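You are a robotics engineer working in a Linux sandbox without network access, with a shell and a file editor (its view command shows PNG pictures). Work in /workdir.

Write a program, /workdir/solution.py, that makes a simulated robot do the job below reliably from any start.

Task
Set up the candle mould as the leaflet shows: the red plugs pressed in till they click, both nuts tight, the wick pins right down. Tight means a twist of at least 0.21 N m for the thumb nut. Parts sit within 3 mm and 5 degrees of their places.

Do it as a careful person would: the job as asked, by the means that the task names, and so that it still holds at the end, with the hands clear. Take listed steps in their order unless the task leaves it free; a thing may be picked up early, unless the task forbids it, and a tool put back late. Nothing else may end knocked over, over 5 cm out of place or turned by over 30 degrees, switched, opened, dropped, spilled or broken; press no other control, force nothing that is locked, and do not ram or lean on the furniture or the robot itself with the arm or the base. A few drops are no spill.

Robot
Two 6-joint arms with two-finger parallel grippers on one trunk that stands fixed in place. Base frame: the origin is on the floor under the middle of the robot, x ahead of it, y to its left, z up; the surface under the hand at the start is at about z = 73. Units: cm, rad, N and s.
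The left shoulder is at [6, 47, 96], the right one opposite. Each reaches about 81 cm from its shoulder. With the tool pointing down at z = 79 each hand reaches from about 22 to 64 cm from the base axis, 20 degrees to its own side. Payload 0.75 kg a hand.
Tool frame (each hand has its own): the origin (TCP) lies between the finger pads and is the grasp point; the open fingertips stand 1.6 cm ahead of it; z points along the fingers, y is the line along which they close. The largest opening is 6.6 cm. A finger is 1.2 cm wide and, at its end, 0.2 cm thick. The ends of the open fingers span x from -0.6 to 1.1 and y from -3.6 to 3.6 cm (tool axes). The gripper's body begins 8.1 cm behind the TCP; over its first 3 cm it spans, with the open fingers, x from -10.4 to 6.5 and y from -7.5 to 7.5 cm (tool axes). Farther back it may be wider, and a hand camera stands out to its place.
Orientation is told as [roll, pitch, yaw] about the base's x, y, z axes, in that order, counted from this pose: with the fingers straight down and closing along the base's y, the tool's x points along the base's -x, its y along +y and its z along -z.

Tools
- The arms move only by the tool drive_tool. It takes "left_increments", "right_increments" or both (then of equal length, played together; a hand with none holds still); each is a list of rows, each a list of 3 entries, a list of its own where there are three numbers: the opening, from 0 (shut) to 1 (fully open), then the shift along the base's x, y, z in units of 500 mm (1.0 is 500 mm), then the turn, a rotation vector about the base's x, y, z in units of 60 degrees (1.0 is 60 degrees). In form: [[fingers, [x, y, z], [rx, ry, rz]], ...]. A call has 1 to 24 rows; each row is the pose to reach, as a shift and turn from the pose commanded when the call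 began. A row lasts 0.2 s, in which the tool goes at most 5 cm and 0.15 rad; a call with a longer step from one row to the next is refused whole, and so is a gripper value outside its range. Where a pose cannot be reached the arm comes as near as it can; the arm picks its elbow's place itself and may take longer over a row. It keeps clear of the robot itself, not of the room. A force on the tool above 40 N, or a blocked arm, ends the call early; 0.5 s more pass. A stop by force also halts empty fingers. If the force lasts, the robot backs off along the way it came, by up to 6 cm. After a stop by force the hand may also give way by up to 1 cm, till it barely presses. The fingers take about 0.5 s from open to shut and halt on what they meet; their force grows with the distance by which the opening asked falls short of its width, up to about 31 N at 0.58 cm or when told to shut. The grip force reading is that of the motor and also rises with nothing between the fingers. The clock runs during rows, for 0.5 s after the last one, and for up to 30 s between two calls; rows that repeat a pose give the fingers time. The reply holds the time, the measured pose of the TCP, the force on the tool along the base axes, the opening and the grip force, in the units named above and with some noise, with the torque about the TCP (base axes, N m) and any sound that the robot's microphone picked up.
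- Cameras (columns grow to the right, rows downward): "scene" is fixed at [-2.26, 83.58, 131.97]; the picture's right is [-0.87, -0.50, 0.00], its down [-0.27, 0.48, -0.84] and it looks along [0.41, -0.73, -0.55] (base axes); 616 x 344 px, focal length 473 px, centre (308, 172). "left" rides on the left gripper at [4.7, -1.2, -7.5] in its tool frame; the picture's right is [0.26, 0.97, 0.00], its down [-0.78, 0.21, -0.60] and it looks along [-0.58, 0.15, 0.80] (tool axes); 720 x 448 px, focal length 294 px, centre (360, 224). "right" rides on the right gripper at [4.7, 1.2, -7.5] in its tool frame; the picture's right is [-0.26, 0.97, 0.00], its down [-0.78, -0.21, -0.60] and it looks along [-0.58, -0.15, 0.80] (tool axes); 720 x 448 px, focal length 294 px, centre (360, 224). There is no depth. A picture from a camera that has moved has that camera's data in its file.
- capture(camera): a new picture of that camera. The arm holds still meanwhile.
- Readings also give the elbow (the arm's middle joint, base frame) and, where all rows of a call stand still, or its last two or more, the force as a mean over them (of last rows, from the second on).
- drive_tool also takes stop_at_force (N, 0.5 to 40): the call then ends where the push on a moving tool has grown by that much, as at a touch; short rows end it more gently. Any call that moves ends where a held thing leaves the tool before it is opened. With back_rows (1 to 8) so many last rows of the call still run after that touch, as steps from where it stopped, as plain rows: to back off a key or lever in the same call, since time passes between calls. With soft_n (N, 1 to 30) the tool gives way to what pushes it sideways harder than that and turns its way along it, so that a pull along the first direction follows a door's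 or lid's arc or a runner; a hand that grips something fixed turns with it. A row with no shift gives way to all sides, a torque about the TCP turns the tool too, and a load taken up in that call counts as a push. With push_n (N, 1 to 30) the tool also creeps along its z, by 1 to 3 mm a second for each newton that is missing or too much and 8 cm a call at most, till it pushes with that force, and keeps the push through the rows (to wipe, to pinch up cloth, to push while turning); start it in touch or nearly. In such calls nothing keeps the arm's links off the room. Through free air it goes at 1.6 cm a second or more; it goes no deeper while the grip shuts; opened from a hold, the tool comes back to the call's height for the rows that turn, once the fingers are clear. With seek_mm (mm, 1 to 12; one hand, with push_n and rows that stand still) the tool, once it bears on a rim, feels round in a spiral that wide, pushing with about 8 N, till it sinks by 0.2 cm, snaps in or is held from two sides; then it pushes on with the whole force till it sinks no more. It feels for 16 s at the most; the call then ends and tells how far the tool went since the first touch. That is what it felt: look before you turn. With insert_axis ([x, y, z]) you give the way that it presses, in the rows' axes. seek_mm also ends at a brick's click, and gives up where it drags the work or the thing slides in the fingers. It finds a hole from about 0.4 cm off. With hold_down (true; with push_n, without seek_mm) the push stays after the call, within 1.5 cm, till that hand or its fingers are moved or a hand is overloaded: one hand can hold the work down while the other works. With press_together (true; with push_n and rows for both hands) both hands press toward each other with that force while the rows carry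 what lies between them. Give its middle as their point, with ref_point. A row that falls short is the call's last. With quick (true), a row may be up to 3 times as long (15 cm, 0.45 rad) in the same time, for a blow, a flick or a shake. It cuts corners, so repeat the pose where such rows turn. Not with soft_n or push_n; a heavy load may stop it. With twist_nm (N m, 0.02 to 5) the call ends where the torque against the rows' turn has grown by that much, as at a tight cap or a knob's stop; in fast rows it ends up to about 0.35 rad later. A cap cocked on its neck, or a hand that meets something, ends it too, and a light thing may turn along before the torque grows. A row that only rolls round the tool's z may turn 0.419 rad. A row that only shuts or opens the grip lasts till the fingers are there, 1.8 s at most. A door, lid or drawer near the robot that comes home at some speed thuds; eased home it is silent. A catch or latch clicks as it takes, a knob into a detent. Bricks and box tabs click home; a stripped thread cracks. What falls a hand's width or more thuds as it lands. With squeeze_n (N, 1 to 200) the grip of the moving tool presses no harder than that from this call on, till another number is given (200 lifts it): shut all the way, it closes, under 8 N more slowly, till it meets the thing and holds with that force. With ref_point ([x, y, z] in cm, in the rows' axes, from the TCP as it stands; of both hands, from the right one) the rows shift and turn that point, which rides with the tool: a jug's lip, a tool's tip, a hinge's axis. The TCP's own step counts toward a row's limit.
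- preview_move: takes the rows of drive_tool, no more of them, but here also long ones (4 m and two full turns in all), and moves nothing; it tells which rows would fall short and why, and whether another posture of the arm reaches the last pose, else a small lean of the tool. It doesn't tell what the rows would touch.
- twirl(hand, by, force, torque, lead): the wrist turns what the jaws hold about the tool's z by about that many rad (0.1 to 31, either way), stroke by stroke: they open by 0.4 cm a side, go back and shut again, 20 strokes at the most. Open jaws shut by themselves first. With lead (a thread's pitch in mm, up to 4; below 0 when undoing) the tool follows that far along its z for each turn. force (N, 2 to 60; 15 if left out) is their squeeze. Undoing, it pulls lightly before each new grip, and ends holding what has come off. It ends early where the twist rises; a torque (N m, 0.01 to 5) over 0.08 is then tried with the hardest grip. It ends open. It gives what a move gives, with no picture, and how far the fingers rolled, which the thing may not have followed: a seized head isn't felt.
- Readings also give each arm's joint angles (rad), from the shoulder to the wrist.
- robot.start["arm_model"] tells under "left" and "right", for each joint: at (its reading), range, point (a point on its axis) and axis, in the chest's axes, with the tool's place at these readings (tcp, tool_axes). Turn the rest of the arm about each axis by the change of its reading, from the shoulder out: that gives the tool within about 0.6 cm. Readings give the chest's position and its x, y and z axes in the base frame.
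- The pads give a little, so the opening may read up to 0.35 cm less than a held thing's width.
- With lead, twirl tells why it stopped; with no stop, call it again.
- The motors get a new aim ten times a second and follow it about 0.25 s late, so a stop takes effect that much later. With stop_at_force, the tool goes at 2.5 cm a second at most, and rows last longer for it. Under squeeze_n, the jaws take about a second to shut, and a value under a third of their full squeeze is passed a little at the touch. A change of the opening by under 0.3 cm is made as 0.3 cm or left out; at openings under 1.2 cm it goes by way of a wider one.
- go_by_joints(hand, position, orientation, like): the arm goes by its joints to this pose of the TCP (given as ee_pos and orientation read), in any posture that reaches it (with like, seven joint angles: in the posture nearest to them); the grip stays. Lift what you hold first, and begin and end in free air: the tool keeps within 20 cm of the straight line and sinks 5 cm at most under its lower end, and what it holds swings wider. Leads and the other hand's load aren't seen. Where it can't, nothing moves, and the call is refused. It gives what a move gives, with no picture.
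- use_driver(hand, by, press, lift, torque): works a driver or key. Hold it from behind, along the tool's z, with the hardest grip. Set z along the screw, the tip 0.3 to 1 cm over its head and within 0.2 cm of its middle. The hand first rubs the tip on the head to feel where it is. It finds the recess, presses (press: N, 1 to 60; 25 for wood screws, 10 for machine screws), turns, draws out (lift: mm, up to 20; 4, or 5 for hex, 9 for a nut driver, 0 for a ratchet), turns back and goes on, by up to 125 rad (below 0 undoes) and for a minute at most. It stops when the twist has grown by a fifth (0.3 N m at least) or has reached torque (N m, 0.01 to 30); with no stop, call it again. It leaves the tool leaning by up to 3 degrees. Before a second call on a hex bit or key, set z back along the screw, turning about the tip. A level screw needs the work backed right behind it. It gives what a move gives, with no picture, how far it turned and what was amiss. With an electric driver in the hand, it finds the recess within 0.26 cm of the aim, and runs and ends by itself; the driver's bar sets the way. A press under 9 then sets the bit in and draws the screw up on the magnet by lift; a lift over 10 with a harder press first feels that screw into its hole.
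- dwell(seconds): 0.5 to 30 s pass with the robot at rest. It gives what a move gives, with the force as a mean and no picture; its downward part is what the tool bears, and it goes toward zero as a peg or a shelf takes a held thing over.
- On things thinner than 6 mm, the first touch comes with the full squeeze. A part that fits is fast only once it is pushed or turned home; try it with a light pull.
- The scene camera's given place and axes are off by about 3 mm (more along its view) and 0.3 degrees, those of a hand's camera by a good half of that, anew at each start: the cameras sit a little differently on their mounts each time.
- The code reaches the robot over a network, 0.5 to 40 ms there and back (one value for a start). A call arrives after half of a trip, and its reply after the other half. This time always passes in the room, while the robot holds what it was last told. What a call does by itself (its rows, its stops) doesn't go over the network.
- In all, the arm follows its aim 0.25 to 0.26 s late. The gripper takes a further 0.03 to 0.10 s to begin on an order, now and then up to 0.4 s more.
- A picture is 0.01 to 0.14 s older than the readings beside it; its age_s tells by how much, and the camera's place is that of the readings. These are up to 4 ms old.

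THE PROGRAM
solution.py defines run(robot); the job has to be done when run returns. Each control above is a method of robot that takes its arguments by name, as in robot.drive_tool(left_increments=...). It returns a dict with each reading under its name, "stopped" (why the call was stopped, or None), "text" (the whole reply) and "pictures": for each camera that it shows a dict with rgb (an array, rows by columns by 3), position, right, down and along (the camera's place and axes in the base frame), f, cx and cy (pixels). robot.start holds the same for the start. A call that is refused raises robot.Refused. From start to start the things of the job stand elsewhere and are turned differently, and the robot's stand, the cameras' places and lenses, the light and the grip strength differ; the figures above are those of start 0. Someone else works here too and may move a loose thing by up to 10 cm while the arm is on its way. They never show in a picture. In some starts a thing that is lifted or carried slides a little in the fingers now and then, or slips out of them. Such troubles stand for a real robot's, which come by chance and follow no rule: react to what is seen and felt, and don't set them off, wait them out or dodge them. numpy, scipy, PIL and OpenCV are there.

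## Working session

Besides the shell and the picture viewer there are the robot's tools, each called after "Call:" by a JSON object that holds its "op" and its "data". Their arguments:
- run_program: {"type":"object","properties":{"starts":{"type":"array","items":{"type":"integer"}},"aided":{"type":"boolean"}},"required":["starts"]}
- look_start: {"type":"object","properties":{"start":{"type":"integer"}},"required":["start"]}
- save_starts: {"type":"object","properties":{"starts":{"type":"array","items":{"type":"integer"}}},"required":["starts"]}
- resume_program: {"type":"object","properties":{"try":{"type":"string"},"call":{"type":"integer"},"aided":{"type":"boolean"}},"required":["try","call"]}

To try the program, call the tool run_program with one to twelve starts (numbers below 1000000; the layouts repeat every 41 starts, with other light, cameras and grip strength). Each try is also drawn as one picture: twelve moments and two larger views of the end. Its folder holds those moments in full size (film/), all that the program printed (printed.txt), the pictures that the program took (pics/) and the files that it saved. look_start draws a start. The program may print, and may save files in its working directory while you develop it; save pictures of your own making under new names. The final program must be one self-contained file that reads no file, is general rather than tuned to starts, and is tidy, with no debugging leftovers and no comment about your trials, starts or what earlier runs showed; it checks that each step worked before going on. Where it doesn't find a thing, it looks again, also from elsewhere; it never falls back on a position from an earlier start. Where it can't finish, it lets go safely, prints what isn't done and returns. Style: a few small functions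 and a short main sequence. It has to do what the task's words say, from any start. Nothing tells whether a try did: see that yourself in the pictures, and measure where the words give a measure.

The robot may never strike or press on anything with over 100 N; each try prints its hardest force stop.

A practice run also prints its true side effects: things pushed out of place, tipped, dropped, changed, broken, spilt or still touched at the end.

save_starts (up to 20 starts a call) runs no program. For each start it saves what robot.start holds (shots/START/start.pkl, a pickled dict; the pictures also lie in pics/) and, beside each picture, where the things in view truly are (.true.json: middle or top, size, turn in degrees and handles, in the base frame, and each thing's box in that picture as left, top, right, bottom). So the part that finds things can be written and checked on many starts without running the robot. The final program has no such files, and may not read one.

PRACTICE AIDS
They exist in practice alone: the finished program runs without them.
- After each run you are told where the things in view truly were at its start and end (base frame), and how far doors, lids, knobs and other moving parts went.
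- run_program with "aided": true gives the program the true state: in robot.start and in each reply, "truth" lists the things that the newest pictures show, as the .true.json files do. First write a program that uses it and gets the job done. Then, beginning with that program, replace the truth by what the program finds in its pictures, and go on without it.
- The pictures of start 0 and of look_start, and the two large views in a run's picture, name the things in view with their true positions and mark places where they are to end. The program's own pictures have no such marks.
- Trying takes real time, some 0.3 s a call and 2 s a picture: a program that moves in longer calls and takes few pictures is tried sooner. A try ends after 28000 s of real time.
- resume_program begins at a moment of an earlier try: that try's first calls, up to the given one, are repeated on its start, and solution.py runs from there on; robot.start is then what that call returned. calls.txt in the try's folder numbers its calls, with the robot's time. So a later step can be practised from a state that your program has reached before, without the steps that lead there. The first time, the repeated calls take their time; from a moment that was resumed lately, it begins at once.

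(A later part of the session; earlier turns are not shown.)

```bash
cd /workdir; cat src/d_bench.py
```

```text
# ---------------------------------------------------------------- the bench

@dataclass(frozen=True)
class Grip:
    """Where the fingertips go on a part, their heading on it, how far they open, and how awkward that is."""
    point: tuple
    span: float
    yaw: float = 0.0
    cost: float = 0.0


def across(shifts, span, z=0.25):
    """Grips across a long part, so far off its middle."""
    return [Grip((0, -shift, z), span, np.pi / 2, 0.015 * shift ** 2) for shift in shifts]


@dataclass(eq=False)
class Kind:
    """A kind of part: how it looks, how it is held, and where it goes. Heights are of its foot."""
    name: str
    shape: Shape
    level: float            # the height of its clearest edges
    tint: object            # a test of its colour, and
    patch: tuple            # the point of it that is tested
    width: float            # between the fingers
    squeeze: float          # how hard they hold it
    grips: list
    tight_grips: list       # for where it is hard to get at
    spots: tuple            # its places along the mould
    mouth: float            # where it first meets its place
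    seat: float             # where it ends
    push: float             # the force that seats it
    care: float             # how near it has to be aimed
    lean: float = 45        # how far, in degrees, the fingers may lean on it
    long: bool = False

    def __post_init__(self):
        self.skin = skin(self.shape.solids, 0.7)


PLUGS = Kind("plug", PLUG, level=1.43, tint=lambda r, g, b: g < 0.62 * r, patch=(0, 0.9, 2.1),
             width=2.9, squeeze=14, grips=[Grip((0, 0, 1.68), 3.6)], tight_grips=[Grip((0, 0, 1.68), 3.5)],
             spots=HOLES, mouth=2.0, seat=1.2, push=22, care=0.1)
TUBES = Kind("tube", TUBE, level=8.5, tint=lambda r, g, b: r < 0.7, patch=(0, 0, 8.5),
             width=3.5, squeeze=30, grips=[Grip((0, 0, 6.2), 4.4)], tight_grips=[Grip((0, 0, 7.2), 4.2)],
             spots=HOLES, mouth=3.6, seat=2.63, push=5, care=0.11, lean=75)
PANS = Kind("pan", PAN, level=1.4, tint=lambda r, g, b: b > 0.65 * r, patch=(0, 0, 0.33),
            width=5.2, squeeze=30, grips=across((0, 2.5, 5), 6.2) + [Grip((0, y, 0.55), 4.6, 0, 1.0) for y in (-11.9, 11.9)],
            tight_grips=across((-11, -8, -5, 0, 5, 8, 11), 5.9, 0.5),
            spots=(0,), mouth=POST_TOP, seat=11.13, push=3, care=0.09, long=True)
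BARS = Kind("bar", BAR, level=1.2, tint=lambda r, g, b: g < 0.7, patch=(0, 0, 1.2),
            width=2.0, squeeze=30, grips=across((0, 2.5, 5, 8, 11), 3.0),
            tight_grips=across((-12, -9.5, 9.5, 12), 3.0),
            spots=(0,), mouth=POST_TOP, seat=12.53, push=3, care=0.085, long=True)
NUTS = Kind("nut", NUT, level=1.5, tint=lambda r, g, b: g > 0.62 * r, patch=(0, 0.9, 1.5),
            width=2.9, squeeze=20, grips=[Grip((0, 0, 0.3), 4.0)], tight_grips=[Grip((x, 0, 0.65), 3.6) for x in (-0.35, 0.35)],
            spots=POSTS, mouth=POST_TOP, seat=14.43, push=4, care=0.09)
PINS = Kind("pin", PIN, level=13.3, tint=lambda r, g, b: g > 1.15 * r, patch=(0, 0, 12.7),
            width=1.4, squeeze=30, grips=[Grip((0, 0, 11.5), 2.4)], tight_grips=[Grip((0, 0, 11.8), 2.1)],
            spots=HOLES, mouth=13.73, seat=2.6, push=5, care=0.07, lean=75)
KINDS = PLUGS, TUBES, PANS, BARS, NUTS, PINS


@dataclass(eq=False)
class Part:
    kind: Kind
    pose: np.ndarray
    home: bool = False          # seated in its place
    waiting: bool = False       # set down on its way there


def on_mould(T):
    return T[2, 3] > 0.9


def standing(kind, shift):
    """The doubt about the pose of a part that stands upright at a known height."""
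    return spread([shift, shift, 0.05], [0.7 * DEG if kind is PINS else 0.1 * DEG] * 2, shift / 8 if kind.long else 0.01)


def looks_like(kind, T, views, solids):
    patch = apply(T, [kind.patch])
    colours = [v.sample(v.project(patch)[None])[0, 0] for v in views if v.shows(patch, solids)[0]]
    return not colours or kind.tint(*np.median(colours, 0))


SEATED = 0.3                # how far off its height a part may be seen
AREA = np.array([-32.0, -58.0]), (62, 106)
TABLE = faces(box((-80, 80), (-120, 120), (-5, 0)))[None]
UNEXPLORED = np.array([faces(box((-80, 80), (-120, 120), (0, 15.5))),
                       faces(np.vstack([box((10, 50), (-120, 120), (0,)), box((23, 50), (-120, 120), (28,))]))])
GAZE = np.array([-0.25, 0.0, 0.97])
# Where the left camera looks first: x, y on the table, and the hand's heading and tilt in degrees.
SURVEY = np.array([(0, 2, -40, 15), (0, 4, -75, 25), (0, 10, -100, 0), (7, 6, -55, 5), (-2, 0, -15, 20), (-15, 2, -15, -10),
                   (-15, 24, -15, -10), (-2, 26, -95, -5), (-2, 24, -15, 5), (12, 24, -15, 15), (-6, 38, -15, 0)])


def mirror(arm):
    return 1, arm.sign, arm.sign, 1


class Bench:
    """The two arms and all that they know of the things on the table."""

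    def __init__(self, robot):
        self.robot = robot
        self.arms = [Arm(robot, "left"), Arm(robot, "right")]
        self.fixtures = UNEXPLORED
        self.parts = []
        self.due = None             # the kind whose turn it is
        self.failed = []            # holds that have failed since the last good carry

    def other(self, arm):
        return self.arms[arm is self.arms[0]]

    def solids(self, *skip):
        loose = [p.kind.shape.placed(p.pose) for p in self.parts if p not in skip and not any(p is a.held for a in self.arms)]
        return np.vstack([self.fixtures, *loose])

    def obstacles(self, arm, *skip):
        return np.vstack([TABLE, self.solids(*skip), self.other(arm).solids() - (0, 0, 0, 2.5)])

    def travel(self, arm, goal):
        path = None if goal is None else arm.route(goal, self.obstacles(arm), 4 if arm.held else 13)
        if path is None:
            raise Trouble(f"the {arm.side} arm has no clear way")
        arm.trim[:] = 0
        arm.follow(path)

    def park(self, arm):
        if abs(arm.q - arm.rest).max() > 0.05:
            self.travel(arm, arm.rest)

    def viewpoints(self, arm, target, yaw, tilt, distance):
        """Free joint angles from which the camera sees a point, the nearest to the wished ones first."""
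        solids = self.obstacles(arm)
        changes = [(y, t, d) for y in (0, -15, 15, -30, 30) for t in (0, -10, 10, 20, 30, 40) for d in (0, -4, 4, 9, 15)]
        for y, t, d in sorted(changes, key=lambda c: norm(np.divide(c, (15, 10, 5)))):
            T = pointing(yaw + y * DEG, tilt + t * DEG)
            T[:3, 3] = target - apply(T, arm.lens[:3, 3] + (distance + d) * GAZE)
            q = arm.geometry.joints(T, 1)
            if q is not None and arm.gaps(q, solids).min() > 1.8:
                yield q

    def look(self, arm):
        """A new view, its camera set right by the base where that shows."""
        view, geometry = arm.look(), arm.geometry
        slopes = geometry.sensitivity(arm.q)
        others = [self.other(arm).solids()] + [p.kind.shape.placed(p.pose) for p in self.parts]
        found = fit([view], BASE, np.eye(4), 2 * (slopes @ geometry.doubt @ slopes.T + geometry.JITTER), others)
        if found.match > 0.6 and found.count > 25:
            view.camera = inv(found.pose) @ view.camera
            geometry.learn(arm.q, view.camera @ inv(arm.lens), found)
        view.found = found
        return view

    def tour(self, arm, stops):
        """Views of these stops, as far as the arm gets there."""
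        views = []
        for x, y, yaw, tilt in stops:
            q = next(self.viewpoints(arm, np.array([x, y, 0]), yaw * DEG, tilt * DEG, 35), None)
            if q is not None and arm.route(q, self.obstacles(arm), 13):
                self.travel(arm, q)
                arm.opening = FULL_WIDTH
                if arm.width < FULL_WIDTH - 0.5:
                    arm.open(FULL_WIDTH)
                views.append(self.look(arm))
        return views

    def find_base(self, arm):
        """Looks for the base and makes it the origin of this arm's work frame."""
        side, views = arm.sign, []
        for x, y, tilt in ((31, 8, 27), (27, 10, 12), (36, 12, 33), (31, 18, 22), (30, 2, 22)):
            arm.follow([joints_for(inv(arm.mount) @ pose((x, y * side, TABLE_HEIGHT + 27)) @ pointing(-0.26 * side, tilt * DEG))])
            view = arm.look()
            views.append(View(dict(rgb=view.rgb, f=view.focal, cx=view.centre[0] + 0.5, cy=view.centre[1] + 0.5), arm.lens, TABLE[:0]))
            tips = fit(views, fingertips(arm.width), np.eye(4), spread([0.2, 0.2, 0.25], [0.05 * DEG] * 3))
            arm.lens = inv(tips.pose) @ arm.lens
            view.camera, view.screens = arm.tool() @ arm.lens, hand_faces(arm.width) @ arm.lens
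            corner = arm.geometry.shoulder[:2, 3] - arm.mount[:2, 3] + (22, -35)
            wide = spread([1.5, 1.5, 2], [3 * DEG] * 3)
            starts = candidates([view], BASE, 2, corner, (50, 70), np.arange(-18, 19, 3) * DEG, 12, 2.5)
            fits = [fit([view], BASE, T, wide) for _, T in starts]
            best = max(fits, key=lambda f: f.match * f.count / (f.count + 30))
            fits += [fit([view], BASE, best.pose @ pose((0, y, 0)), wide / 4) for y in (-5, 0, 5)]
            best = max(fits, key=lambda f: f.match * f.count / (f.count + 30))
            print(arm.side, "tips", offset(tips.pose)[:3].round(2), round(tips.match, 2), "base", offset(best.pose).round(2), round(best.match, 2), best.count)  #D
            if best.match > 0.83 and best.count > 100:
                view.camera = inv(best.pose) @ view.camera
                for each in self.arms:
                    if not each.geometry.sightings:
                        each.geometry.shoulder = inv(flat(*best.pose[:2, 3], 0, heading(best.pose))) @ each.geometry.shoulder
                arm.geometry.learn(arm.q, view.camera @ inv(arm.lens), best)
                return view
        raise Trouble("the mould's base was not found")

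    def survey(self):
        """Calibrates both arms and returns their views of the whole table."""
        for arm in self.arms:
            arm.restart()
            arm.follow([arm.rest])
        views = []
        for arm in self.arms:
            taken = [self.find_base(arm)] + self.tour(arm, SURVEY * mirror(arm))
            self.park(arm)
            for view in taken:
                view.camera = arm.geometry.tool(view.joints) @ arm.lens
            views += taken
        return views

    def find_fixtures(self, views):
        """Finds the leaflet and the pins' block; the space behind the mould stays barred if the leaflet isn't found."""
        wide = spread([1.5, 2.5, 0.1], [0.2 * DEG, 0.5 * DEG, 2 * DEG])
        leaflet = max((fit(views[::2], LEAFLET, flat(12, y), wide) for y in range(-16, 17, 4)), key=lambda f: f.match)
        blocks = [fit(views, BLOCK, T, standing(BARS, 0.3), [BASE.faces])
                  for _, T in candidates(views, BLOCK, BLOCK_TOP, *AREA, np.arange(0, 180, 5) * DEG, 6)]
        block = max(blocks, key=lambda f: f.match)
        print("leaflet", offset(leaflet.pose).round(2), round(leaflet.match, 2), "block", offset(block.pose).round(2), round(block.match, 2))  #D
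        robot = np.mean([arm.geometry.root() @ inv(arm.mount) for arm in self.arms], 0)
        self.fixtures = np.vstack([BASE.faces, STAND @ inv(robot), BLOCK.placed(block.pose),
                                   LEAFLET.placed(leaflet.pose) if leaflet.match > 0.7 else UNEXPLORED[1:]])

    def detect(self, kind, views, count):
        """Up to so many parts of this kind that stand on the table and aren't known yet, the surest first."""
        yaws = np.arange(0, 180, 2) * DEG if kind.long else [0]
        solids, found = [self.solids()], []
        for _, T in candidates(views, kind.shape, kind.level, *AREA, yaws, 30 if kind is PINS else count + 8):
            T = pose(UP * 0.5 * (kind is PINS)) @ T
            if looks_like(kind, T, views, solids):
                found.append(fit(views, kind.shape, T, standing(kind, 0.2), solids))
        parts = []
        for f in sorted(found, key=lambda f: -f.match * f.count / (f.count + 20)):
            apart = all(norm((p.pose - f.pose)[:2, 3]) > kind.width for p in self.parts + parts if p.kind is kind)
            free = kind is PINS or distances(apply(f.pose, kind.skin), self.fixtures).min() > -0.8
            if f.match > 0.55 and f.count > 70 and apart and free and len(parts) < count:
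                parts.append(Part(kind, f.pose))
                print("  found", kind.name, f.pose[:2, 3].round(2), round(f.match, 2), f.count)  #D
        return parts

    def judge(self, views, part, T):
        """The fit of a part that should sit as at T, and how far above or below that it is at most."""
        kind, side = part.kind, 0.06 if part.kind.long and on_mould(T) else 0.15
        near, far = (fit(views, kind.shape, T, spread([side, side, z], [tilt * DEG] * 2, side / 13), [self.solids(part)])
                     for z, tilt in ((0.15, 0.7), (0.6, 2.5)))
        found = far if far.match > near.match + 0.07 else near
        error = abs(apply(found.pose, kind.skin) - apply(T, kind.skin))[:, 2].max()
        print("    check", kind.name, (offset(inv(T) @ found.pose)[:3] * 10).round(1), (offset(inv(T) @ found.pose)[3:] / DEG).round(1), round(near.match, 2), round(far.match, 2), found.count, "error", round(error, 2), end="")  #D
        self.robot.tell(self, None, T, part.kind) if getattr(self.robot, "truth", None) else print()  #D
        return found, error

    def detect_on_mould(self, kind, views):
        """Parts of this kind that aren't known yet and are in or on their places."""
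        parts = []
        for y in kind.spots:
            T = flat(0, y, kind.seat)
            if all(norm((p.pose - T)[:3, 3]) > 3 for p in self.parts if p.kind is kind):
                found, error = self.judge(views, Part(kind, T), T)
                if found.match > 0.68 and found.count > 15 and looks_like(kind, found.pose, views, [self.solids()]):
                    home = error < SEATED and (kind is not PLUGS or self.clicks() > self.count(PLUGS, home=True))
                    parts.append(Part(kind, T if home else found.pose, home, True))
                    print("  found on mould", kind.name, y, home)  #D
        return parts

    def clicks(self):
        """How many plugs have snapped in and not popped out again."""
        return sum(arm.heard.count("snap") - arm.heard.count("pop") for arm in self.arms)

    def explore(self):
        views = self.survey()
        self.find_fixtures(views)
        for kind in KINDS:
            self.parts += self.detect(kind, views, len(kind.spots))
        places = [p.pose[:2, 3] for p in self.parts]
        self.work_area = np.min(places, 0), np.max(places, 0)

    def count(self, kind, home=False):
        return sum(p.kind is kind and p.home >= home for p in self.parts)

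    def missing(self, kind):
        return len(kind.spots) - self.count(kind)

    def review(self, views):
        """Forgets the loose parts that are gone from their places, and takes in those that are missing."""
        for part in [p for p in self.parts if not on_mould(p.pose)]:
            found = fit(views, part.kind.shape, part.pose, standing(part.kind, 0.1), [self.solids(part)])
            if found.count > 60 and found.match < 0.35:
                print("  gone", part.kind.name, part.pose[:2, 3].round(1), round(found.match, 2), found.count)  #D
                self.parts.remove(part)
        for kind in filter(self.missing, KINDS):
            self.parts += self.detect(kind, views, self.missing(kind))
            if kind is self.due:
                self.parts += self.detect_on_mould(kind, views)[:self.missing(kind)]
        return not any(map(self.missing, KINDS))

    def search(self, near):
        """Looks for missing parts from several sides, first around a point and then all over the table."""
        views = []
        for arm in sorted(self.arms, key=lambda a: norm(a.geometry.root()[:2, 3] - near[:2])):
            outward = bearing(arm.geometry.root(), near)
            self.park(self.other(arm))
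            views += self.tour(arm, [(*near[:2], outward / DEG + turn, 0) for turn in (-50, 0, 50)])
            if self.review(views):
                return
        for arm in self.arms:
            self.park(self.other(arm))
            views += self.tour(arm, SURVEY * mirror(arm))
        self.review(views)
```

```bash
cd /workdir; cat src/e_plan.py
```

```text
# ---------------------------------------------------------------- planning

HOVER = 1.9                 # how high a part is held over its place
EASY, HARD = 1.4, 2.6       # costs of a carry


@dataclass(frozen=True)
class Hold:
    """A way to hold a part: the arm, the grip and the lean of the fingers."""
    arm: Arm
    grip: Grip
    tilt: float

    def tool(self):
        """The tool's pose in the part's frame."""
        return pose(self.grip.point + UP * 0.52 * abs(np.sin(self.tilt))) @ pointing(self.grip.yaw, self.tilt) @ pose(-TIP)

    def cost(self):
        return self.grip.cost + 0.4 * self.tilt ** 2 + 0.3 * (self.tilt < 0)


def rise(kind, T):
    """How far a part at T has to rise to come free."""
    return max(0, (kind.mouth if on_mould(T) else BLOCK_TOP * (kind is PINS)) - T[2, 3])


def stance(hold, kind, T, solids, turns):
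    """The cost and the pose, turned as suits the hold best, in which a part at T can be gripped, let go and lifted."""
    arm, best = hold.arm, (np.inf, None)
    outward = bearing(arm.geometry.root(), T[:3, 3])
    yaws = [(0, heading(T) + half) for half in (0, np.pi)] if kind.long else [(abs(t) / 100, outward + t * DEG) for t in turns]
    for cost, yaw in sorted(yaws):
        if cost > best[0]:
            break
        turned = flat(*T[:3, 3], yaw)
        tool = turned @ hold.tool()
        poses = [tool, tool @ BACK] + [pose(UP * z) @ tool for z in np.linspace(1, rise(kind, T) + HOVER, 3)]
        joints = list(takewhile(lambda q: q is not None, (arm.geometry.joints(P, 1 if on_mould(T) else 0.45) for P in poses)))
        if len(joints) < len(poses) or arm.gaps(joints[0], solids, hold.grip.span, False).min() < 0.12:
            continue
        gap = min(arm.gaps(q, solids, hold.grip.span, False).min() for q in joints[1:])
        _, _, elbow, _, wrist, _ = np.min(joints, 0)
        cost += 2 * max(0, 1.2 - gap) + 2 * max(0, 0.85 - elbow) + max(0, 0.6 - wrist)
        if gap > 0.2 and cost < best[0]:
            best = cost, turned
    return best[0] + hold.cost(), best[1]


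@dataclass
class Carry:
    """A part, the way it is held, and its poses where it is taken and where it is left."""
    cost: float
    part: Part
    hold: Hold
    start: np.ndarray
    end: np.ndarray


def cheapest(part, starts, ends):
    """The best carry between two tables of stances, or None."""
    carries = [Carry(starts[h][0] + ends[h][0], part, h, starts[h][1], ends[h][1]) for h in starts if h in ends]
    return min(carries, key=lambda c: c.cost, default=None)


def lowest_cost(table):
    return min((cost for cost, _ in table.values()), default=np.inf)


class Planner(Bench):
    """Chooses the next carry: to a part's place, on the way there, or out of the way."""

    def holds(self, kind, grips, tilts):
        return [Hold(arm, grip, t * DEG) for arm in self.arms for grip in grips for t in tilts if t <= kind.lean]

    def stances(self, kind, T, *skip, extra=(), holds=None, turns=range(-120, 121, 12)):
        """The holds that work for a part at T, each with its cost and the part's pose for it."""
        solids = np.vstack([TABLE, self.solids(*skip), *extra])
        holds = holds or self.holds(kind, kind.grips, (-30, -15, 0, 10, 20, 28, 35, 42, 50, 58, 66))
        table = {hold: stance(hold, kind, T, solids, turns) for hold in holds if hold not in self.failed}
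        return {hold: entry for hold, entry in table.items() if entry[1] is not None}

    def tight_stances(self, part, *skip):
        """The best few of a closer search, for a part that is hard to get at."""
        holds = self.holds(part.kind, part.kind.tight_grips, range(-30, 76, 5))
        table = self.stances(part.kind, part.pose, part, *skip, holds=holds, turns=range(-180, 180, 3))
        return dict(sorted(table.items(), key=lambda item: item[1][0])[:8])

    def loose(self, *kinds):
        parts = [p for p in self.parts if p.kind in kinds and not p.home]
        return sorted(parts, key=lambda p: distances(p.pose[None, :3, 3], BASE.faces[:1])[0])

    def open_spots(self, kind):
        """The places still to be filled, beginning at the end away from the parts."""
        filled = [p.pose[1, 3] for p in self.parts if p.kind is kind and p.home]
        side = np.sign(sum(p.pose[1, 3] for p in self.parts if p.kind is kind and not on_mould(p.pose)))
        return sorted((y for y in kind.spots if all(abs(y - f) > 1 for f in filled)), key=lambda y: y * side)

    def stations(self, part, near):
        """Free places where a part can wait, the nearest to a point first."""
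        if part.kind is PINS:
            taken = [p.pose[1, 3] for p in self.parts if p.kind is PINS and on_mould(p.pose)]
            places = [flat(0, y, PINS.seat) for y in HOLES if all(abs(y - t) > 1 for t in taken)]
        else:
            solids, (low, high), margin = self.solids(part), self.work_area, 10 * part.kind.long
            places = [flat(x, y) for x in np.arange(low[0], 7, 2) for y in np.arange(low[1] + margin, high[1] - margin, 2)
                      if abs(y) > 21 + margin or x < -10]
            places = (T for T in sorted(places, key=lambda T: norm(T[:2, 3] - near))
                      if distances(apply(T, part.kind.skin), solids).min() > 2)
        tried = [part.pose]
        for T in places:
            if len(tried) < 16 and all(norm((T - U)[:2, 3]) > 4.5 for U in tried):
                tried.append(T)
                yield T

    def shelve(self, part, near, next_cost):
        """A carry that takes a part to a station; next_cost tells what the step after that would cost."""
        starts = self.stances(part.kind, part.pose, part) or self.tight_stances(part)
        best, lowest = None, np.inf
        for T in self.stations(part, near) if starts else ():
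            carry = cheapest(part, starts, self.stances(part.kind, T, part, holds=starts))
            cost = carry.cost + next_cost(T) if carry else np.inf
            if cost < lowest:
                best, lowest = carry, cost
            if lowest < lowest_cost(starts) + 2 * EASY:
                break
        return best

    def make_room(self, kind, T, works):
        """A carry that takes away a loose part in the way at T; works tells whether doing without some is enough."""
        def gap(part):
            return distances(T[None, :3, 3], part.kind.shape.placed(part.pose)).min()

        blockers = sorted((p for p in self.loose(*KINDS[:-1]) if 0 < gap(p) + (p.pose is not T) < 15), key=gap)
        if not blockers or not works(*blockers):
            return None
        for part in blockers[::-1]:
            if works(*(p for p in blockers if p is not part)):
                blockers.remove(part)
        for part in blockers:
            away = (part.pose - T)[:2, 3]
            carry = self.shelve(part, T[:2, 3] + 25 * away / norm(away), lambda U: self.later(part, U) + 9 * (norm((U - T)[:2, 3]) < 18))
            if carry:
                return carry
        return None

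    def free(self, part, near, next_cost):
        """A carry that shelves a part, or one that makes room to do so."""
        return self.shelve(part, near, next_cost) or self.make_room(
            part.kind, part.pose, lambda *skip: self.stances(part.kind, part.pose, part, *skip) or self.tight_stances(part, *skip))

    def toward(self, kind, y):
        """The next carry toward filling this place, or None."""
        seat, loose = flat(0, y, kind.seat), self.loose(kind)
        misplaced = [p for p in loose if norm((p.pose - seat)[:2, 3]) < 1]
        ends = self.stances(kind, seat, *misplaced)

        def direct(part, T):
            return cheapest(part, self.stances(kind, T, part, holds=ends), ends)

        def onward(part, T, limit):
            carry = direct(part, T)
            return carry.cost if carry and carry.cost < limit else np.inf

        if not ends:
            carry = self.make_room(kind, seat, lambda *skip: self.stances(kind, seat, *misplaced, *skip))
        else:
            carries = []
            for part in misplaced or loose:
                carries.append(direct(part, part.pose))
                if carries[-1] and carries[-1].cost < (np.inf if part.waiting else EASY):
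                    return carries[-1]
            carry = min(filter(None, carries), key=lambda c: c.cost, default=None)
            limit = carry.cost - 0.5 if carry else np.inf
            if limit > HARD - 0.5:
                middle = np.mean([arm.geometry.root()[:2, 3] for arm in self.arms], 0) + (29, 0)
                detours = (self.free(p, middle, lambda T: onward(p, T, limit)) for p in misplaced or loose)
                carry = next(filter(None, detours), carry)
        return carry

    def later(self, part, T):
        """What it would cost to take a part from T when its turn has come."""
        earlier = KINDS[:KINDS.index(part.kind) + (not part.kind.long)]
        mould = [k.shape.placed(flat(0, y, k.seat)) for k in earlier for y in k.spots]
        return lowest_cost(self.stances(part.kind, T, part, *self.loose(*earlier), extra=mould))

    def rescue(self, part):
        """A carry that takes a part away from where the growing mould would shut it in, or None."""
        cost = self.later(part, part.pose)
        if part.waiting or cost < EASY or cost < lowest_cost(self.stances(part.kind, part.pose, part)) + 0.8 < np.inf:
            return None
        return self.free(part, (-14, part.pose[1, 3]), lambda T: self.later(part, T))

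    def poke(self, part, *points):
        """The arm and the attitude with which shut fingertips best get to these points at a part, or None."""
        solids, best, best_score = np.vstack([TABLE, self.solids(part)]), None, 0
        for arm, tilt, turn in product(self.arms, range(10, 51, 10), range(-60, 61, 20)):
            hold = Hold(arm, Grip((0, 0, 0), 0, bearing(arm.geometry.root(), points[0]) + turn * DEG), tilt * DEG)
            joints = [arm.geometry.joints(pose(p) @ hold.tool() @ back, 1) for p in points for back in (np.eye(4), BACK)]
            if all(q is not None for q in joints):
                score = min(min(arm.gaps(q, solids, 0).min() for q in joints), 1) - tilt / 400 - abs(turn) / 1000
                if score > best_score:
                    best, best_score = hold, score
        return best
```

```bash
cd /workdir; cat src/f_job.py
```

```text
# ---------------------------------------------------------------- handling

SHOULDER = 13.3             # the height at which the posts widen below their threads
PLUG_PINCHED = 2.78         # fingers that stand wider apart have caught a plug's flange
SPIRAL = [(0, 0), (0, 0), (0.12, 0), (-0.12, 0), (0, 0.12), (0, -0.12), (0.17, 0.17), (-0.17, -0.17), (0.17, -0.17), (-0.17, 0.17)]


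class Lost(Trouble):
    """A part is not where it was thought to be."""


class Hands(Planner):
    """Picks parts up, puts them in or down, and looks at what came of it."""

    def approach(self, hold, T):
        """Brings the fingers, set for a hold, to just short of a part at T."""
        self.park(self.other(hold.arm))
        hold.arm.opening = hold.grip.span
        self.travel(hold.arm, hold.arm.geometry.joints(T @ hold.tool() @ BACK))

    def locate(self, arm, part, T):
        """The exact pose of a part that should be at T; a long one may have been slid along itself."""
        kind, views, solids = part.kind, [self.look(arm)], [self.solids(part)]
        found = self.judge(views, part, T)[0] if on_mould(T) else fit(views, kind.shape, T, standing(kind, 0.2), solids)
        print("    located", offset(inv(T) @ found.pose)[:3].round(2), round(found.match, 2), found.count, end=" ")  #D
        print("others", [(p.kind.name, round(float(norm((p.pose - T)[:2, 3]))), round(float(f.match), 2), f.count) for p in self.parts if p is not part and not on_mould(p.pose) for f in [fit(views, p.kind.shape, p.pose, standing(p.kind, 0.1), [self.solids(p)])] if f.count > 15 and f.match < 0.55])  #D
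        rivals = [fit(views, kind.shape, found.pose @ pose((0, y, 0)), spread([0.1, 0.8, 0.05], [0.1 * DEG] * 3), solids)
                  for y in np.arange(-10, 11, 2) if y and kind.long and not on_mould(T)]
        if rivals: print("    rivals", [(round(float(f.match), 2), f.count) for f in rivals])  #D
        if found.match < 0.45 or any(f.match * f.count > 1.12 * found.match * found.count and f.match > found.match for f in rivals):
            raise Lost(f"a {kind.name} is not where it was")
        return found.pose

    def lift(self, arm):
        arm.glide(pose(UP * (rise(arm.held.kind, arm.tool() @ arm.grip) + HOVER)) @ arm.tool())

    def pick(self, carry):
        part, hold, arm, kind = carry.part, carry.hold, carry.hold.arm, carry.part.kind
        print("  pick", kind.name, carry.start[:3, 3].round(1), arm.side, "tilt", round(hold.tilt / DEG), hold.grip.point[1], "hd", round(heading(carry.start) / DEG), "to", carry.end[:3, 3].round(1), "hd", round(heading(carry.end) / DEG), "cost", round(carry.cost, 1), "t", arm.reply["time_s"], "call", self.robot.n)  #D
        self.approach(hold, carry.start)
        part.pose = self.locate(arm, part, carry.start)
        arm.settle(part.pose @ hold.tool(), [TIP], 0.15)
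        arm.close(kind.squeeze)
        print("    width", arm.width, arm.reply[arm.side + "_finger_force"], "off", (apply(inv(arm.tool()) @ part.pose, hold.grip.point) - TIP).round(2))  #D
        if not arm.grips(hold) or arm.width > (PLUG_PINCHED if kind is PLUGS else hold.grip.span - 0.45):
            raise Trouble(f"the fingers got no good hold of a {kind.name}")
        arm.held, arm.hold, arm.grip = part, hold, inv(arm.tool()) @ part.pose
        arm.grip[1, 3] -= apply(arm.grip, hold.grip.point)[1]
        self.lift(arm)

    def bring(self, arm, T):
        self.travel(arm, arm.geometry.joints(T @ inv(arm.grip)))

    def let_go(self, arm, hold):
        if arm.held:
            arm.held.pose = arm.tool() @ arm.grip
        arm.held, arm.opening = None, hold.grip.span
        with suppress(Stopped):
            arm.press(TIP, 0)
        if arm.width < hold.grip.span - 0.4:
            arm.open(hold.grip.span)
        arm.glide(arm.tool() @ BACK)

    def regard(self, arm, helped=()):
        """Measures how the held part sits in the fingers, where it may have slid."""
        kind = arm.held.kind
        if not arm.grips(arm.hold):
            raise Lost(f"a {kind.name} has slipped out of the fingers")
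        views = [self.look(arm), *helped]
        tool = views[0].camera @ inv(arm.lens)
        give = max(0, 1 - (arm.width + 0.1) / kind.width) * (kind is PLUGS)
        squash = np.diag([1 + give / 6, 1 - give, 1, 1])
        fits = []
        for slide in (0.12, 0.7):
            doubt = carried(spread([slide, 0.04, slide], np.array([1, 12 * slide, 1]) * DEG), inv(arm.grip) @ pose(TIP))
            fits.append(fit(views, kind.shape, tool @ arm.grip @ squash, doubt, [self.solids()]))
        found = fits[int(fits[1].match > max(fits[0].match + 0.1, 0.62))]
        u, _, vt = np.linalg.svd((found.pose @ inv(squash))[:3, :3])
        found.pose[:3, :3] = u @ vt
        change = offset(inv(tool @ arm.grip) @ found.pose)  #D
        print("    in hand", (change[:3] * 10).round(1), (change[3:] / DEG).round(1), [round(float(f.match), 2) for f in fits], found.count, "base", [(round(float(v.found.match), 2), v.found.count) for v in views], ((tool - arm.tool())[:3, 3] * 10).round(1), "SLID" * bool(norm(change[:3]) > 0.4))  #D
        if found.match > 0.45:
            arm.grip = inv(tool) @ found.pose
        if getattr(self.robot, "truth", None): self.robot.tell(self, arm, tool @ arm.grip)  #D

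    def view_of(self, arm, target):
        """A slanting view of a point; none if this arm's camera can't get there."""
        q = next(self.viewpoints(arm, target, bearing(arm.geometry.root(), target), 45 * DEG, 24), None)
        if q is None:
            return []
        self.travel(arm, q)
        return [self.look(arm)]

    def report(self, arm, tag, T):  #D
        P = arm.tool() @ arm.grip  #D
        print("     ", tag, (P[:3, 3] - T[:3, 3] * (1, 1, 0)).round(2), (swing(inv(T) @ P) / DEG).round(1), arm.reply.get(arm.side + "_mean force", arm.reply[arm.side + "_contact_force"]), arm.width, self.clicks())  #D

    def feet(self, arm):
        """The points of the held part that have to meet its place, in the tool's frame."""
        return apply(arm.grip, [(0, y, 0) for y in POSTS] if arm.held.kind.long else [(0, 0, 0)])

    def height(self, arm):
        return apply(arm.tool(), self.feet(arm))[:, 2].max()

    def over(self, arm, T, z, x=0, y=0, yaw=0):
        """The tool's pose that holds the part over its place T with its foot at height z, and so far aside."""
        return pose((x, y, z - T[2, 3])) @ T @ about(2, yaw) @ inv(arm.grip)

    def enter(self, arm, T):
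        """Feels for the way into the place at T, by trying around it."""
        kind = arm.held.kind
        mouth = T[2, 3] + rise(kind, T)
        self.bring(arm, self.over(arm, T, mouth + HOVER) @ arm.grip)
        for x, y in SPIRAL:
            self.regard(arm, self.view_of(self.other(arm), T[:3, 3] * (1, 1, 0) + UP * mouth) if kind is PINS else ())
            arm.settle(self.over(arm, T, mouth + 0.3, x, y), self.feet(arm), kind.care)
            arm.glide(self.over(arm, T, mouth - (1.1 if kind.long else 0.8), x, y), pace=0.35)
            if kind.long:
                self.regard(arm)
            self.report(arm, "probe", T)  #D
            if self.height(arm) < mouth - (0.5 if kind.long else 0.3):
                return
            arm.glide(self.over(arm, T, mouth + 1))
        raise Trouble(f"a {kind.name} does not go into its place")

    def press_home(self, arm, T):
        """Presses a short part down till it clicks or goes no further."""
        kind, clicks = arm.held.kind, self.count(PLUGS, home=True)
        arm.glide(self.over(arm, T, T[2, 3]), pace=0.8)
        self.report(arm, "down", T)  #D
        for extra in (0, 4, 8, 12):
            arm.press(arm.grip[:3, 3], kind.push + extra)
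            self.report(arm, kind.push + extra, T)  #D
            if self.clicks() > clicks if kind is PLUGS else self.height(arm) < T[2, 3] + 0.15:
                return
        if kind is PLUGS:
            raise Trouble("a plug does not click")

    def slide_home(self, arm, T):
        """Lowers a long part along the posts, with a wobble if it catches on their shoulders."""
        for wobble in (0.15, 0.22, 0.3, None):
            arm.glide(self.over(arm, T, T[2, 3]), pace=0.8)
            self.report(arm, "down", T)  #D
            arm.press(arm.grip[:3, 3], arm.held.kind.push)
            self.regard(arm)
            self.report(arm, "pressed", T)  #D
            if wobble is None or self.height(arm) < T[2, 3] + 0.4:
                return
            arm.glide(self.over(arm, T, SHOULDER + 0.4))
            arm.glide(*(self.over(arm, T, SHOULDER - 0.5 * t, *wobble * np.sin(np.array([3, 4, 5]) * 2 * np.pi * t) / (1, 1, 16))
                        for t in np.linspace(0, 1, 41)), pace=0.25)

    def set_down(self, arm, T):
        self.bring(arm, pose(UP * HOVER) @ T)
        self.regard(arm)
        arm.settle(pose(UP * 0.2) @ T @ inv(arm.grip), [TIP], 0.2)
        arm.glide(pose(-UP * 0.2) @ T @ inv(arm.grip), pace=0.4)

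    def put(self, arm, T):
        kind = arm.held.kind
        if rise(kind, T):
            self.enter(arm, T)
            (self.slide_home if kind.long else self.press_home)(arm, T)
        else:
            self.set_down(arm, T)
        self.let_go(arm, arm.hold)

    def check(self, arm, part, T):
        """Whether a part sits as at T, by a second view if need be; its pose becomes T if so, else the one seen."""
        views = [self.look(arm)]
        found, error = self.judge(views, part, T)
        if found.match < 0.6 or error > SEATED:
            found, error = self.judge(views + self.view_of(arm, apply(T, part.kind.patch)), part, T)
        if found.match < 0.45:
            raise Lost(f"a {part.kind.name} is not where it was left")
        part.pose = T if error <= SEATED else found.pose
        return error <= SEATED

    def tamp(self, part, T):
        """Presses with shut fingers on a long part that has stuck on its way down to T, near its higher end."""
        point = max(apply(part.pose, [(0, y, part.kind.patch[2]) for y in (-5, 5)]), key=lambda p: p[2])
        hold = self.poke(part, point, point + UP * (T - part.pose)[2, 3])
        print("  tamp", point, hold and (hold.arm.side, hold.tilt))  #D
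        if hold is None:
            return False
        self.approach(hold, pose(point))
        hold.arm.settle(pose(point + UP * 0.3) @ hold.tool(), [TIP], 0.2)
        hold.arm.glide(flat(*point[:2], T[2, 3] + part.kind.patch[2]) @ hold.tool(), pace=0.3)
        hold.arm.press(TIP, 6)
        self.let_go(hold.arm, hold)
        return self.check(hold.arm, part, T)

    def shove(self, part):
        """Pushes a long part that lies too close to the base along itself, till one of its ends stands free."""
        for way in sorted((1, -1), key=lambda way: -way * part.pose[1, 3]):
            T = part.pose @ flat(0, 0, 0, np.pi * (way * part.pose[1, 1] < 0))
            length = 19 - way * apply(T, (0, 13.5, 0))[1]
            points = apply(T, [(0, y, 0.3) for y in (-15.3, length - 14.2)])
            hold = self.poke(part, *points)
            print("  shove", way, length, points, hold and (hold.arm.side, hold.tilt, hold.grip.yaw))  #D
            if hold and length > 1 and distances(apply(T @ pose((0, length + 1, 0)), part.kind.skin), self.solids(part))[1:].min() > 0:
                self.approach(hold, pose(points[0]))
                hold.arm.settle(pose(points[0]) @ hold.tool(), [TIP], 0.2)
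                hold.arm.glide(pose(points[1]) @ hold.tool(), pace=0.4)
                hold.arm.glide(pose(points[1] - T[:3, 1]) @ hold.tool())
                self.let_go(hold.arm, hold)
                self.find_anew(part)
                return True
        return False

    def find_anew(self, part):
        self.parts.remove(part)
        self.search(part.pose[:3, 3])

    def put_back(self, carry):
        """Returns the held part to where it came from; on the table it is left to right itself."""
        arm, kind, T = carry.hold.arm, carry.part.kind, carry.start
        if not rise(kind, T):
            T = T @ carry.hold.tool() @ arm.grip
            T = pose(-UP * apply(T, kind.skin)[:, 2].min()) @ T
        self.lift(arm)
        self.put(arm, T)

    def recover(self, carry):
        """Frees the hand after a failed carry, and finds out where the part is."""
        arm, part = carry.hold.arm, carry.part
        if arm.held and arm.grips(carry.hold):
            with suppress(Lost, Stopped):
                self.put_back(carry)
        if arm.held and arm.grips(carry.hold):
            raise Trouble(f"a {part.kind.name} cannot be put back")
        if arm.held or norm((arm.tool() - part.pose @ carry.hold.tool())[:3, 3]) < 3:
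            self.let_go(arm, carry.hold)
        self.find_anew(part)

    def move(self, carry):
        """Tries a carry, and returns whether the part sits where it was to go."""
        arm, part = carry.hold.arm, carry.part
        try:
            self.pick(carry)
            self.put(arm, carry.end)
            part.waiting = True
            done = self.check(arm, part, carry.end) or part.kind.long and on_mould(carry.end) and self.tamp(part, carry.end)
        except Trouble as trouble:
            print(f"Trying again, since {trouble}.")
            self.failed += [] if isinstance(trouble, Lost) else [carry.hold]
            self.recover(carry)
            return False
        self.failed = []
        return done


# ---------------------------------------------------------------- the nuts

NUT_DOWN = 13.73            # the height of a tight nut's foot
FLAT = 45 * DEG             # from one flat of a nut to the next
NOTCHES = 6                 # steps of a stroke in that angle
DROP = 0.125 / 8            # how far the nut sinks in that angle
TRAVEL = 48                 # flats that it runs before it meets the bar
ACROSS_CORNERS = 2.8        # fingers that stand wider apart are not on the flats
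TWIST = 0.3                 # N m, beyond the arm's own friction


class Nut:
    """A nut on its post, and the strokes with which one hand turns it."""

    def __init__(self, job, part):
        self.job, self.part = job, part
        self.centre = flat(0, part.pose[1, 3], NUT_DOWN)
        solids = np.vstack([TABLE, job.solids(part)])
        holds = job.holds(NUTS, [Grip((0, 0, 0.5), 5.2)], (10, 20, 28, 35, 42))
        entries = {hold: stance(hold, NUTS, self.centre, solids, range(-24, 25, 12))[1] for hold in holds}
        arcs = {hold: self.arc(hold, solids) for hold in holds if entries[hold] is not None}
        if all(len(arc) < 2 * NOTCHES for arc in arcs.values()):
            raise Trouble("no hand can turn a nut")
        self.hold = max(arcs, key=lambda hold: (len(arcs[hold]) - NOTCHES) * (1 - 0.5 * hold.tilt))
        self.arm, self.entry, self.path = self.hold.arm, entries[self.hold], arcs[self.hold]
        self.phase = 0          # the step of the path at which the fingers face two flats
        self.flats = 0.0        # how far the nut has been turned
        self.idle = []          # the arm's readings of the twist while the nut ran free
        self.tight = False
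        print("  screw", self.arm.side, round(self.hold.tilt / DEG), len(self.path) * 7.5, {(h.arm.side[0], round(h.tilt / DEG)): len(p) * 7.5 for h, p in arcs.items() if p})  #D

    def arc(self, hold, solids):
        """The joint angles of the longest clockwise stroke that a hold can give the nut."""
        arm, halves = hold.arm, []
        for way in (1, -1):
            yaws = bearing(arm.geometry.root(), self.centre[:3, 3]) + way * np.arange(0.5, 19) * FLAT / NOTCHES
            path = (arm.geometry.joints(self.centre @ about(2, yaw) @ hold.tool(), 1) for yaw in yaws)
            halves.append(list(takewhile(lambda q: q is not None and arm.gaps(q, solids, hold.grip.span).min() > 0.3, path)))
        return halves[0][::-1] + halves[1]

    def step(self):
        return int(np.argmin(norm(self.path - self.arm.q, axis=1)))

    def swing_to(self, step):
        here = self.step()
        self.arm.follow(self.path[here:step + 1] if here < step else self.path[step:here + 1][::-1], 3.85)

    def take_hold(self, flats, squeeze):
        """Shuts the fingers on two flats; returns the steps for a stroke of up to so many flats."""
        for _ in range(3):
            starts = range(self.phase % NOTCHES, len(self.path), NOTCHES)
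            flats = min(flats, len(starts) - 1)
            first = starts[(len(starts) - 1 - flats) // 2]
            self.swing_to(first)
            self.arm.close(squeeze)
            if abs(self.arm.width - ACROSS_CORNERS + 0.2) < 0.2:
                return first, first + flats * NOTCHES
            print("      corners", self.arm.width)  #D
            self.arm.open(self.hold.grip.span)
            self.phase += NOTCHES // 2
        raise Trouble("the fingers get no hold on a nut")

    def twist(self):
        """The torque with which the nut resists, as the arm reads it."""
        reply, side = self.arm.reply, self.arm.side
        lever = (self.arm.tool() - self.centre)[:3, 3] / 100
        return (reply[side + "_ft_torque"] + np.cross(lever, reply[side + "_contact_force"]))[2]

    def spin(self, first, last):
        self.arm.follow(self.path[first:last + 1], 3.85)
        self.idle.append(self.twist())
        return last

    def wind(self, first, last):
        """Turns a notch at a time, till the nut resists enough or begins to force the fingers apart."""
        for step in range(first + 1, last + 1):
            self.arm.follow([self.path[step]])
            print("        wind", step, round(self.twist() - np.median(self.idle), 2), self.arm.width, self.arm.reply[self.arm.side + "_ft_torque"][2])  #D
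            net = self.twist() - np.median(self.idle)
            self.tight = net > TWIST or net > TWIST - 0.06 and self.arm.width > ACROSS_CORNERS
            if self.tight:
                break
        return step

    def turn_to(self, flats, stroke, squeeze):
        """Comes to the nut, turns it on to so many flats in all or till it is tight, and leaves it."""
        self.job.approach(self.hold, self.entry)
        self.arm.settle(self.entry @ self.hold.tool(), [TIP], 0.2)
        while not self.tight and self.flats < flats - 0.5:
            first, last = self.take_hold(round(flats - self.flats), squeeze)
            try:
                self.phase = stroke(first, last)
            except Stopped:
                self.phase = max(first + 1, self.step())
            self.flats += (self.phase - first) / NOTCHES
            self.job.robot.nut(self.job, self.arm, self.part, self.hold, "%s %.2f %d-%d idle %.2f" % ("TIGHT" if self.tight else "turned", self.flats, first, self.phase, self.twist()), self.flats > 43)  #D
            self.arm.open(self.hold.grip.span)
        self.swing_to(int(np.argmin(norm(self.path - self.arm.geometry.joints(self.entry @ self.hold.tool()), axis=1))))
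        self.arm.glide(self.arm.tool() @ BACK)

    def run_down(self, flats):
        """Spins the nut down to so many flats, and makes sure by eye that it has sunk as far."""
        for _ in range(3):
            self.turn_to(flats, self.spin, 15)
            self.part.pose = expected = pose(UP * DROP * (TRAVEL - flats)) @ self.centre
            with suppress(Lost):
                self.job.check(self.arm, self.part, expected)
            behind = (self.part.pose - expected)[2, 3]
            if behind < SEATED:
                return
            self.flats -= behind / DROP - 6
        raise Trouble("a nut does not run down its post")


# ---------------------------------------------------------------- the job

class Job(Hands):
    def fill(self, kind, y):
        """Gets a part of this kind into its place at y."""
        for _ in range(10):
            if y not in self.open_spots(kind):
                return
            carry = self.toward(kind, y)
            if carry is None:
                self.retreat(kind)
            elif self.move(carry) and carry.part.kind is kind and norm(carry.end[:3, 3] - (0, y, kind.seat)) < 0.1:
                carry.part.home = True
        raise Trouble(f"a {kind.name} could not be put in its place")

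    def retreat(self, kind):
        """Does what may open a way where no carry was found."""
        if self.failed:
            self.failed = []
        elif self.missing(kind):
            self.search(np.zeros(3))
        elif not (kind.long and self.shove(self.loose(kind)[0])):
            raise Trouble(f"there is no way to bring a {kind.name} to its place")

    def rescue_all(self):
        """Moves out the parts that the growing mould would shut in."""
        for _ in range(6):
            carry = next(filter(None, map(self.rescue, self.loose(TUBES, PANS, BARS, NUTS))), None)
            if carry is None:
                return
            self.move(carry)

    def step(self, kind):
        self.due = kind
        if kind in (PLUGS, TUBES):
            self.rescue_all()
        for y in self.open_spots(kind):
            self.fill(kind, y)

    def tighten(self):
        """Runs both nuts down, then tightens them by turns, so that the pan stays level on the tubes."""
        nuts = [Nut(self, part) for part in self.parts if part.kind is NUTS]
        for nut in nuts:
            nut.run_down(TRAVEL - 2)
        self.robot.checkpoint(self, "down", nuts)  #D
        for more in range(24):
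            nut = nuts[more % 2 - 1]
            if not nut.tight:
                nut.turn_to(TRAVEL + more, nut.wind, 200)
        if not all(nut.tight for nut in nuts):
            raise Trouble("the nuts do not come tight")

    def inspect(self):
        """Looks the finished mould over from both sides."""
        views = []
        for arm in self.arms:
            self.park(self.other(arm))
            views += self.view_of(arm, np.array([0, 5 * arm.sign, 11]))
        for part in self.parts:
            found, error = self.judge(views, part, part.pose)
            if found.match > 0.75 and error > 1.5 * SEATED:
                raise Trouble(f"a {part.kind.name} does not sit right")
        if self.clicks() < len(HOLES):
            raise Trouble("a plug has come loose")

    def withdraw(self):
        """Lays down what a hand still holds, and takes both hands away."""
        for arm in self.arms:
            with suppress(Trouble):
                self.park(arm)
            if arm.held:
                with suppress(Trouble):
                    arm.glide(pose(-UP * apply(arm.tool() @ arm.grip, arm.held.kind.skin)[:, 2].min()) @ arm.tool(), stop_at_force=10)
                with suppress(Trouble):
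                    self.let_go(arm, arm.hold)
                    self.park(arm)


def run(robot):
    job = Job(robot)
    try:
        job.explore()
        robot.checkpoint(job, "explored", None)  #D
        for kind in (PLUGS, TUBES, PANS, BARS, NUTS):
            job.step(kind)
            robot.checkpoint(job, kind.name, None)  #D
        job.tighten()
        robot.checkpoint(job, "tight", None)  #D
        job.step(PINS)
        robot.checkpoint(job, "pin", None)  #D
        job.inspect()
        print("The candle mould is set up.")
    except (Trouble, robot.Refused) as trouble:
        robot.checkpoint(job, "trouble", None)  #D
        left = [kind.name + "s" * (len(kind.spots) > 1) for kind in KINDS if job.open_spots(kind)]
        print(f"Not done: {trouble}. Still to be put in place: {', '.join(left) or 'nothing'}.")
    job.withdraw()
```

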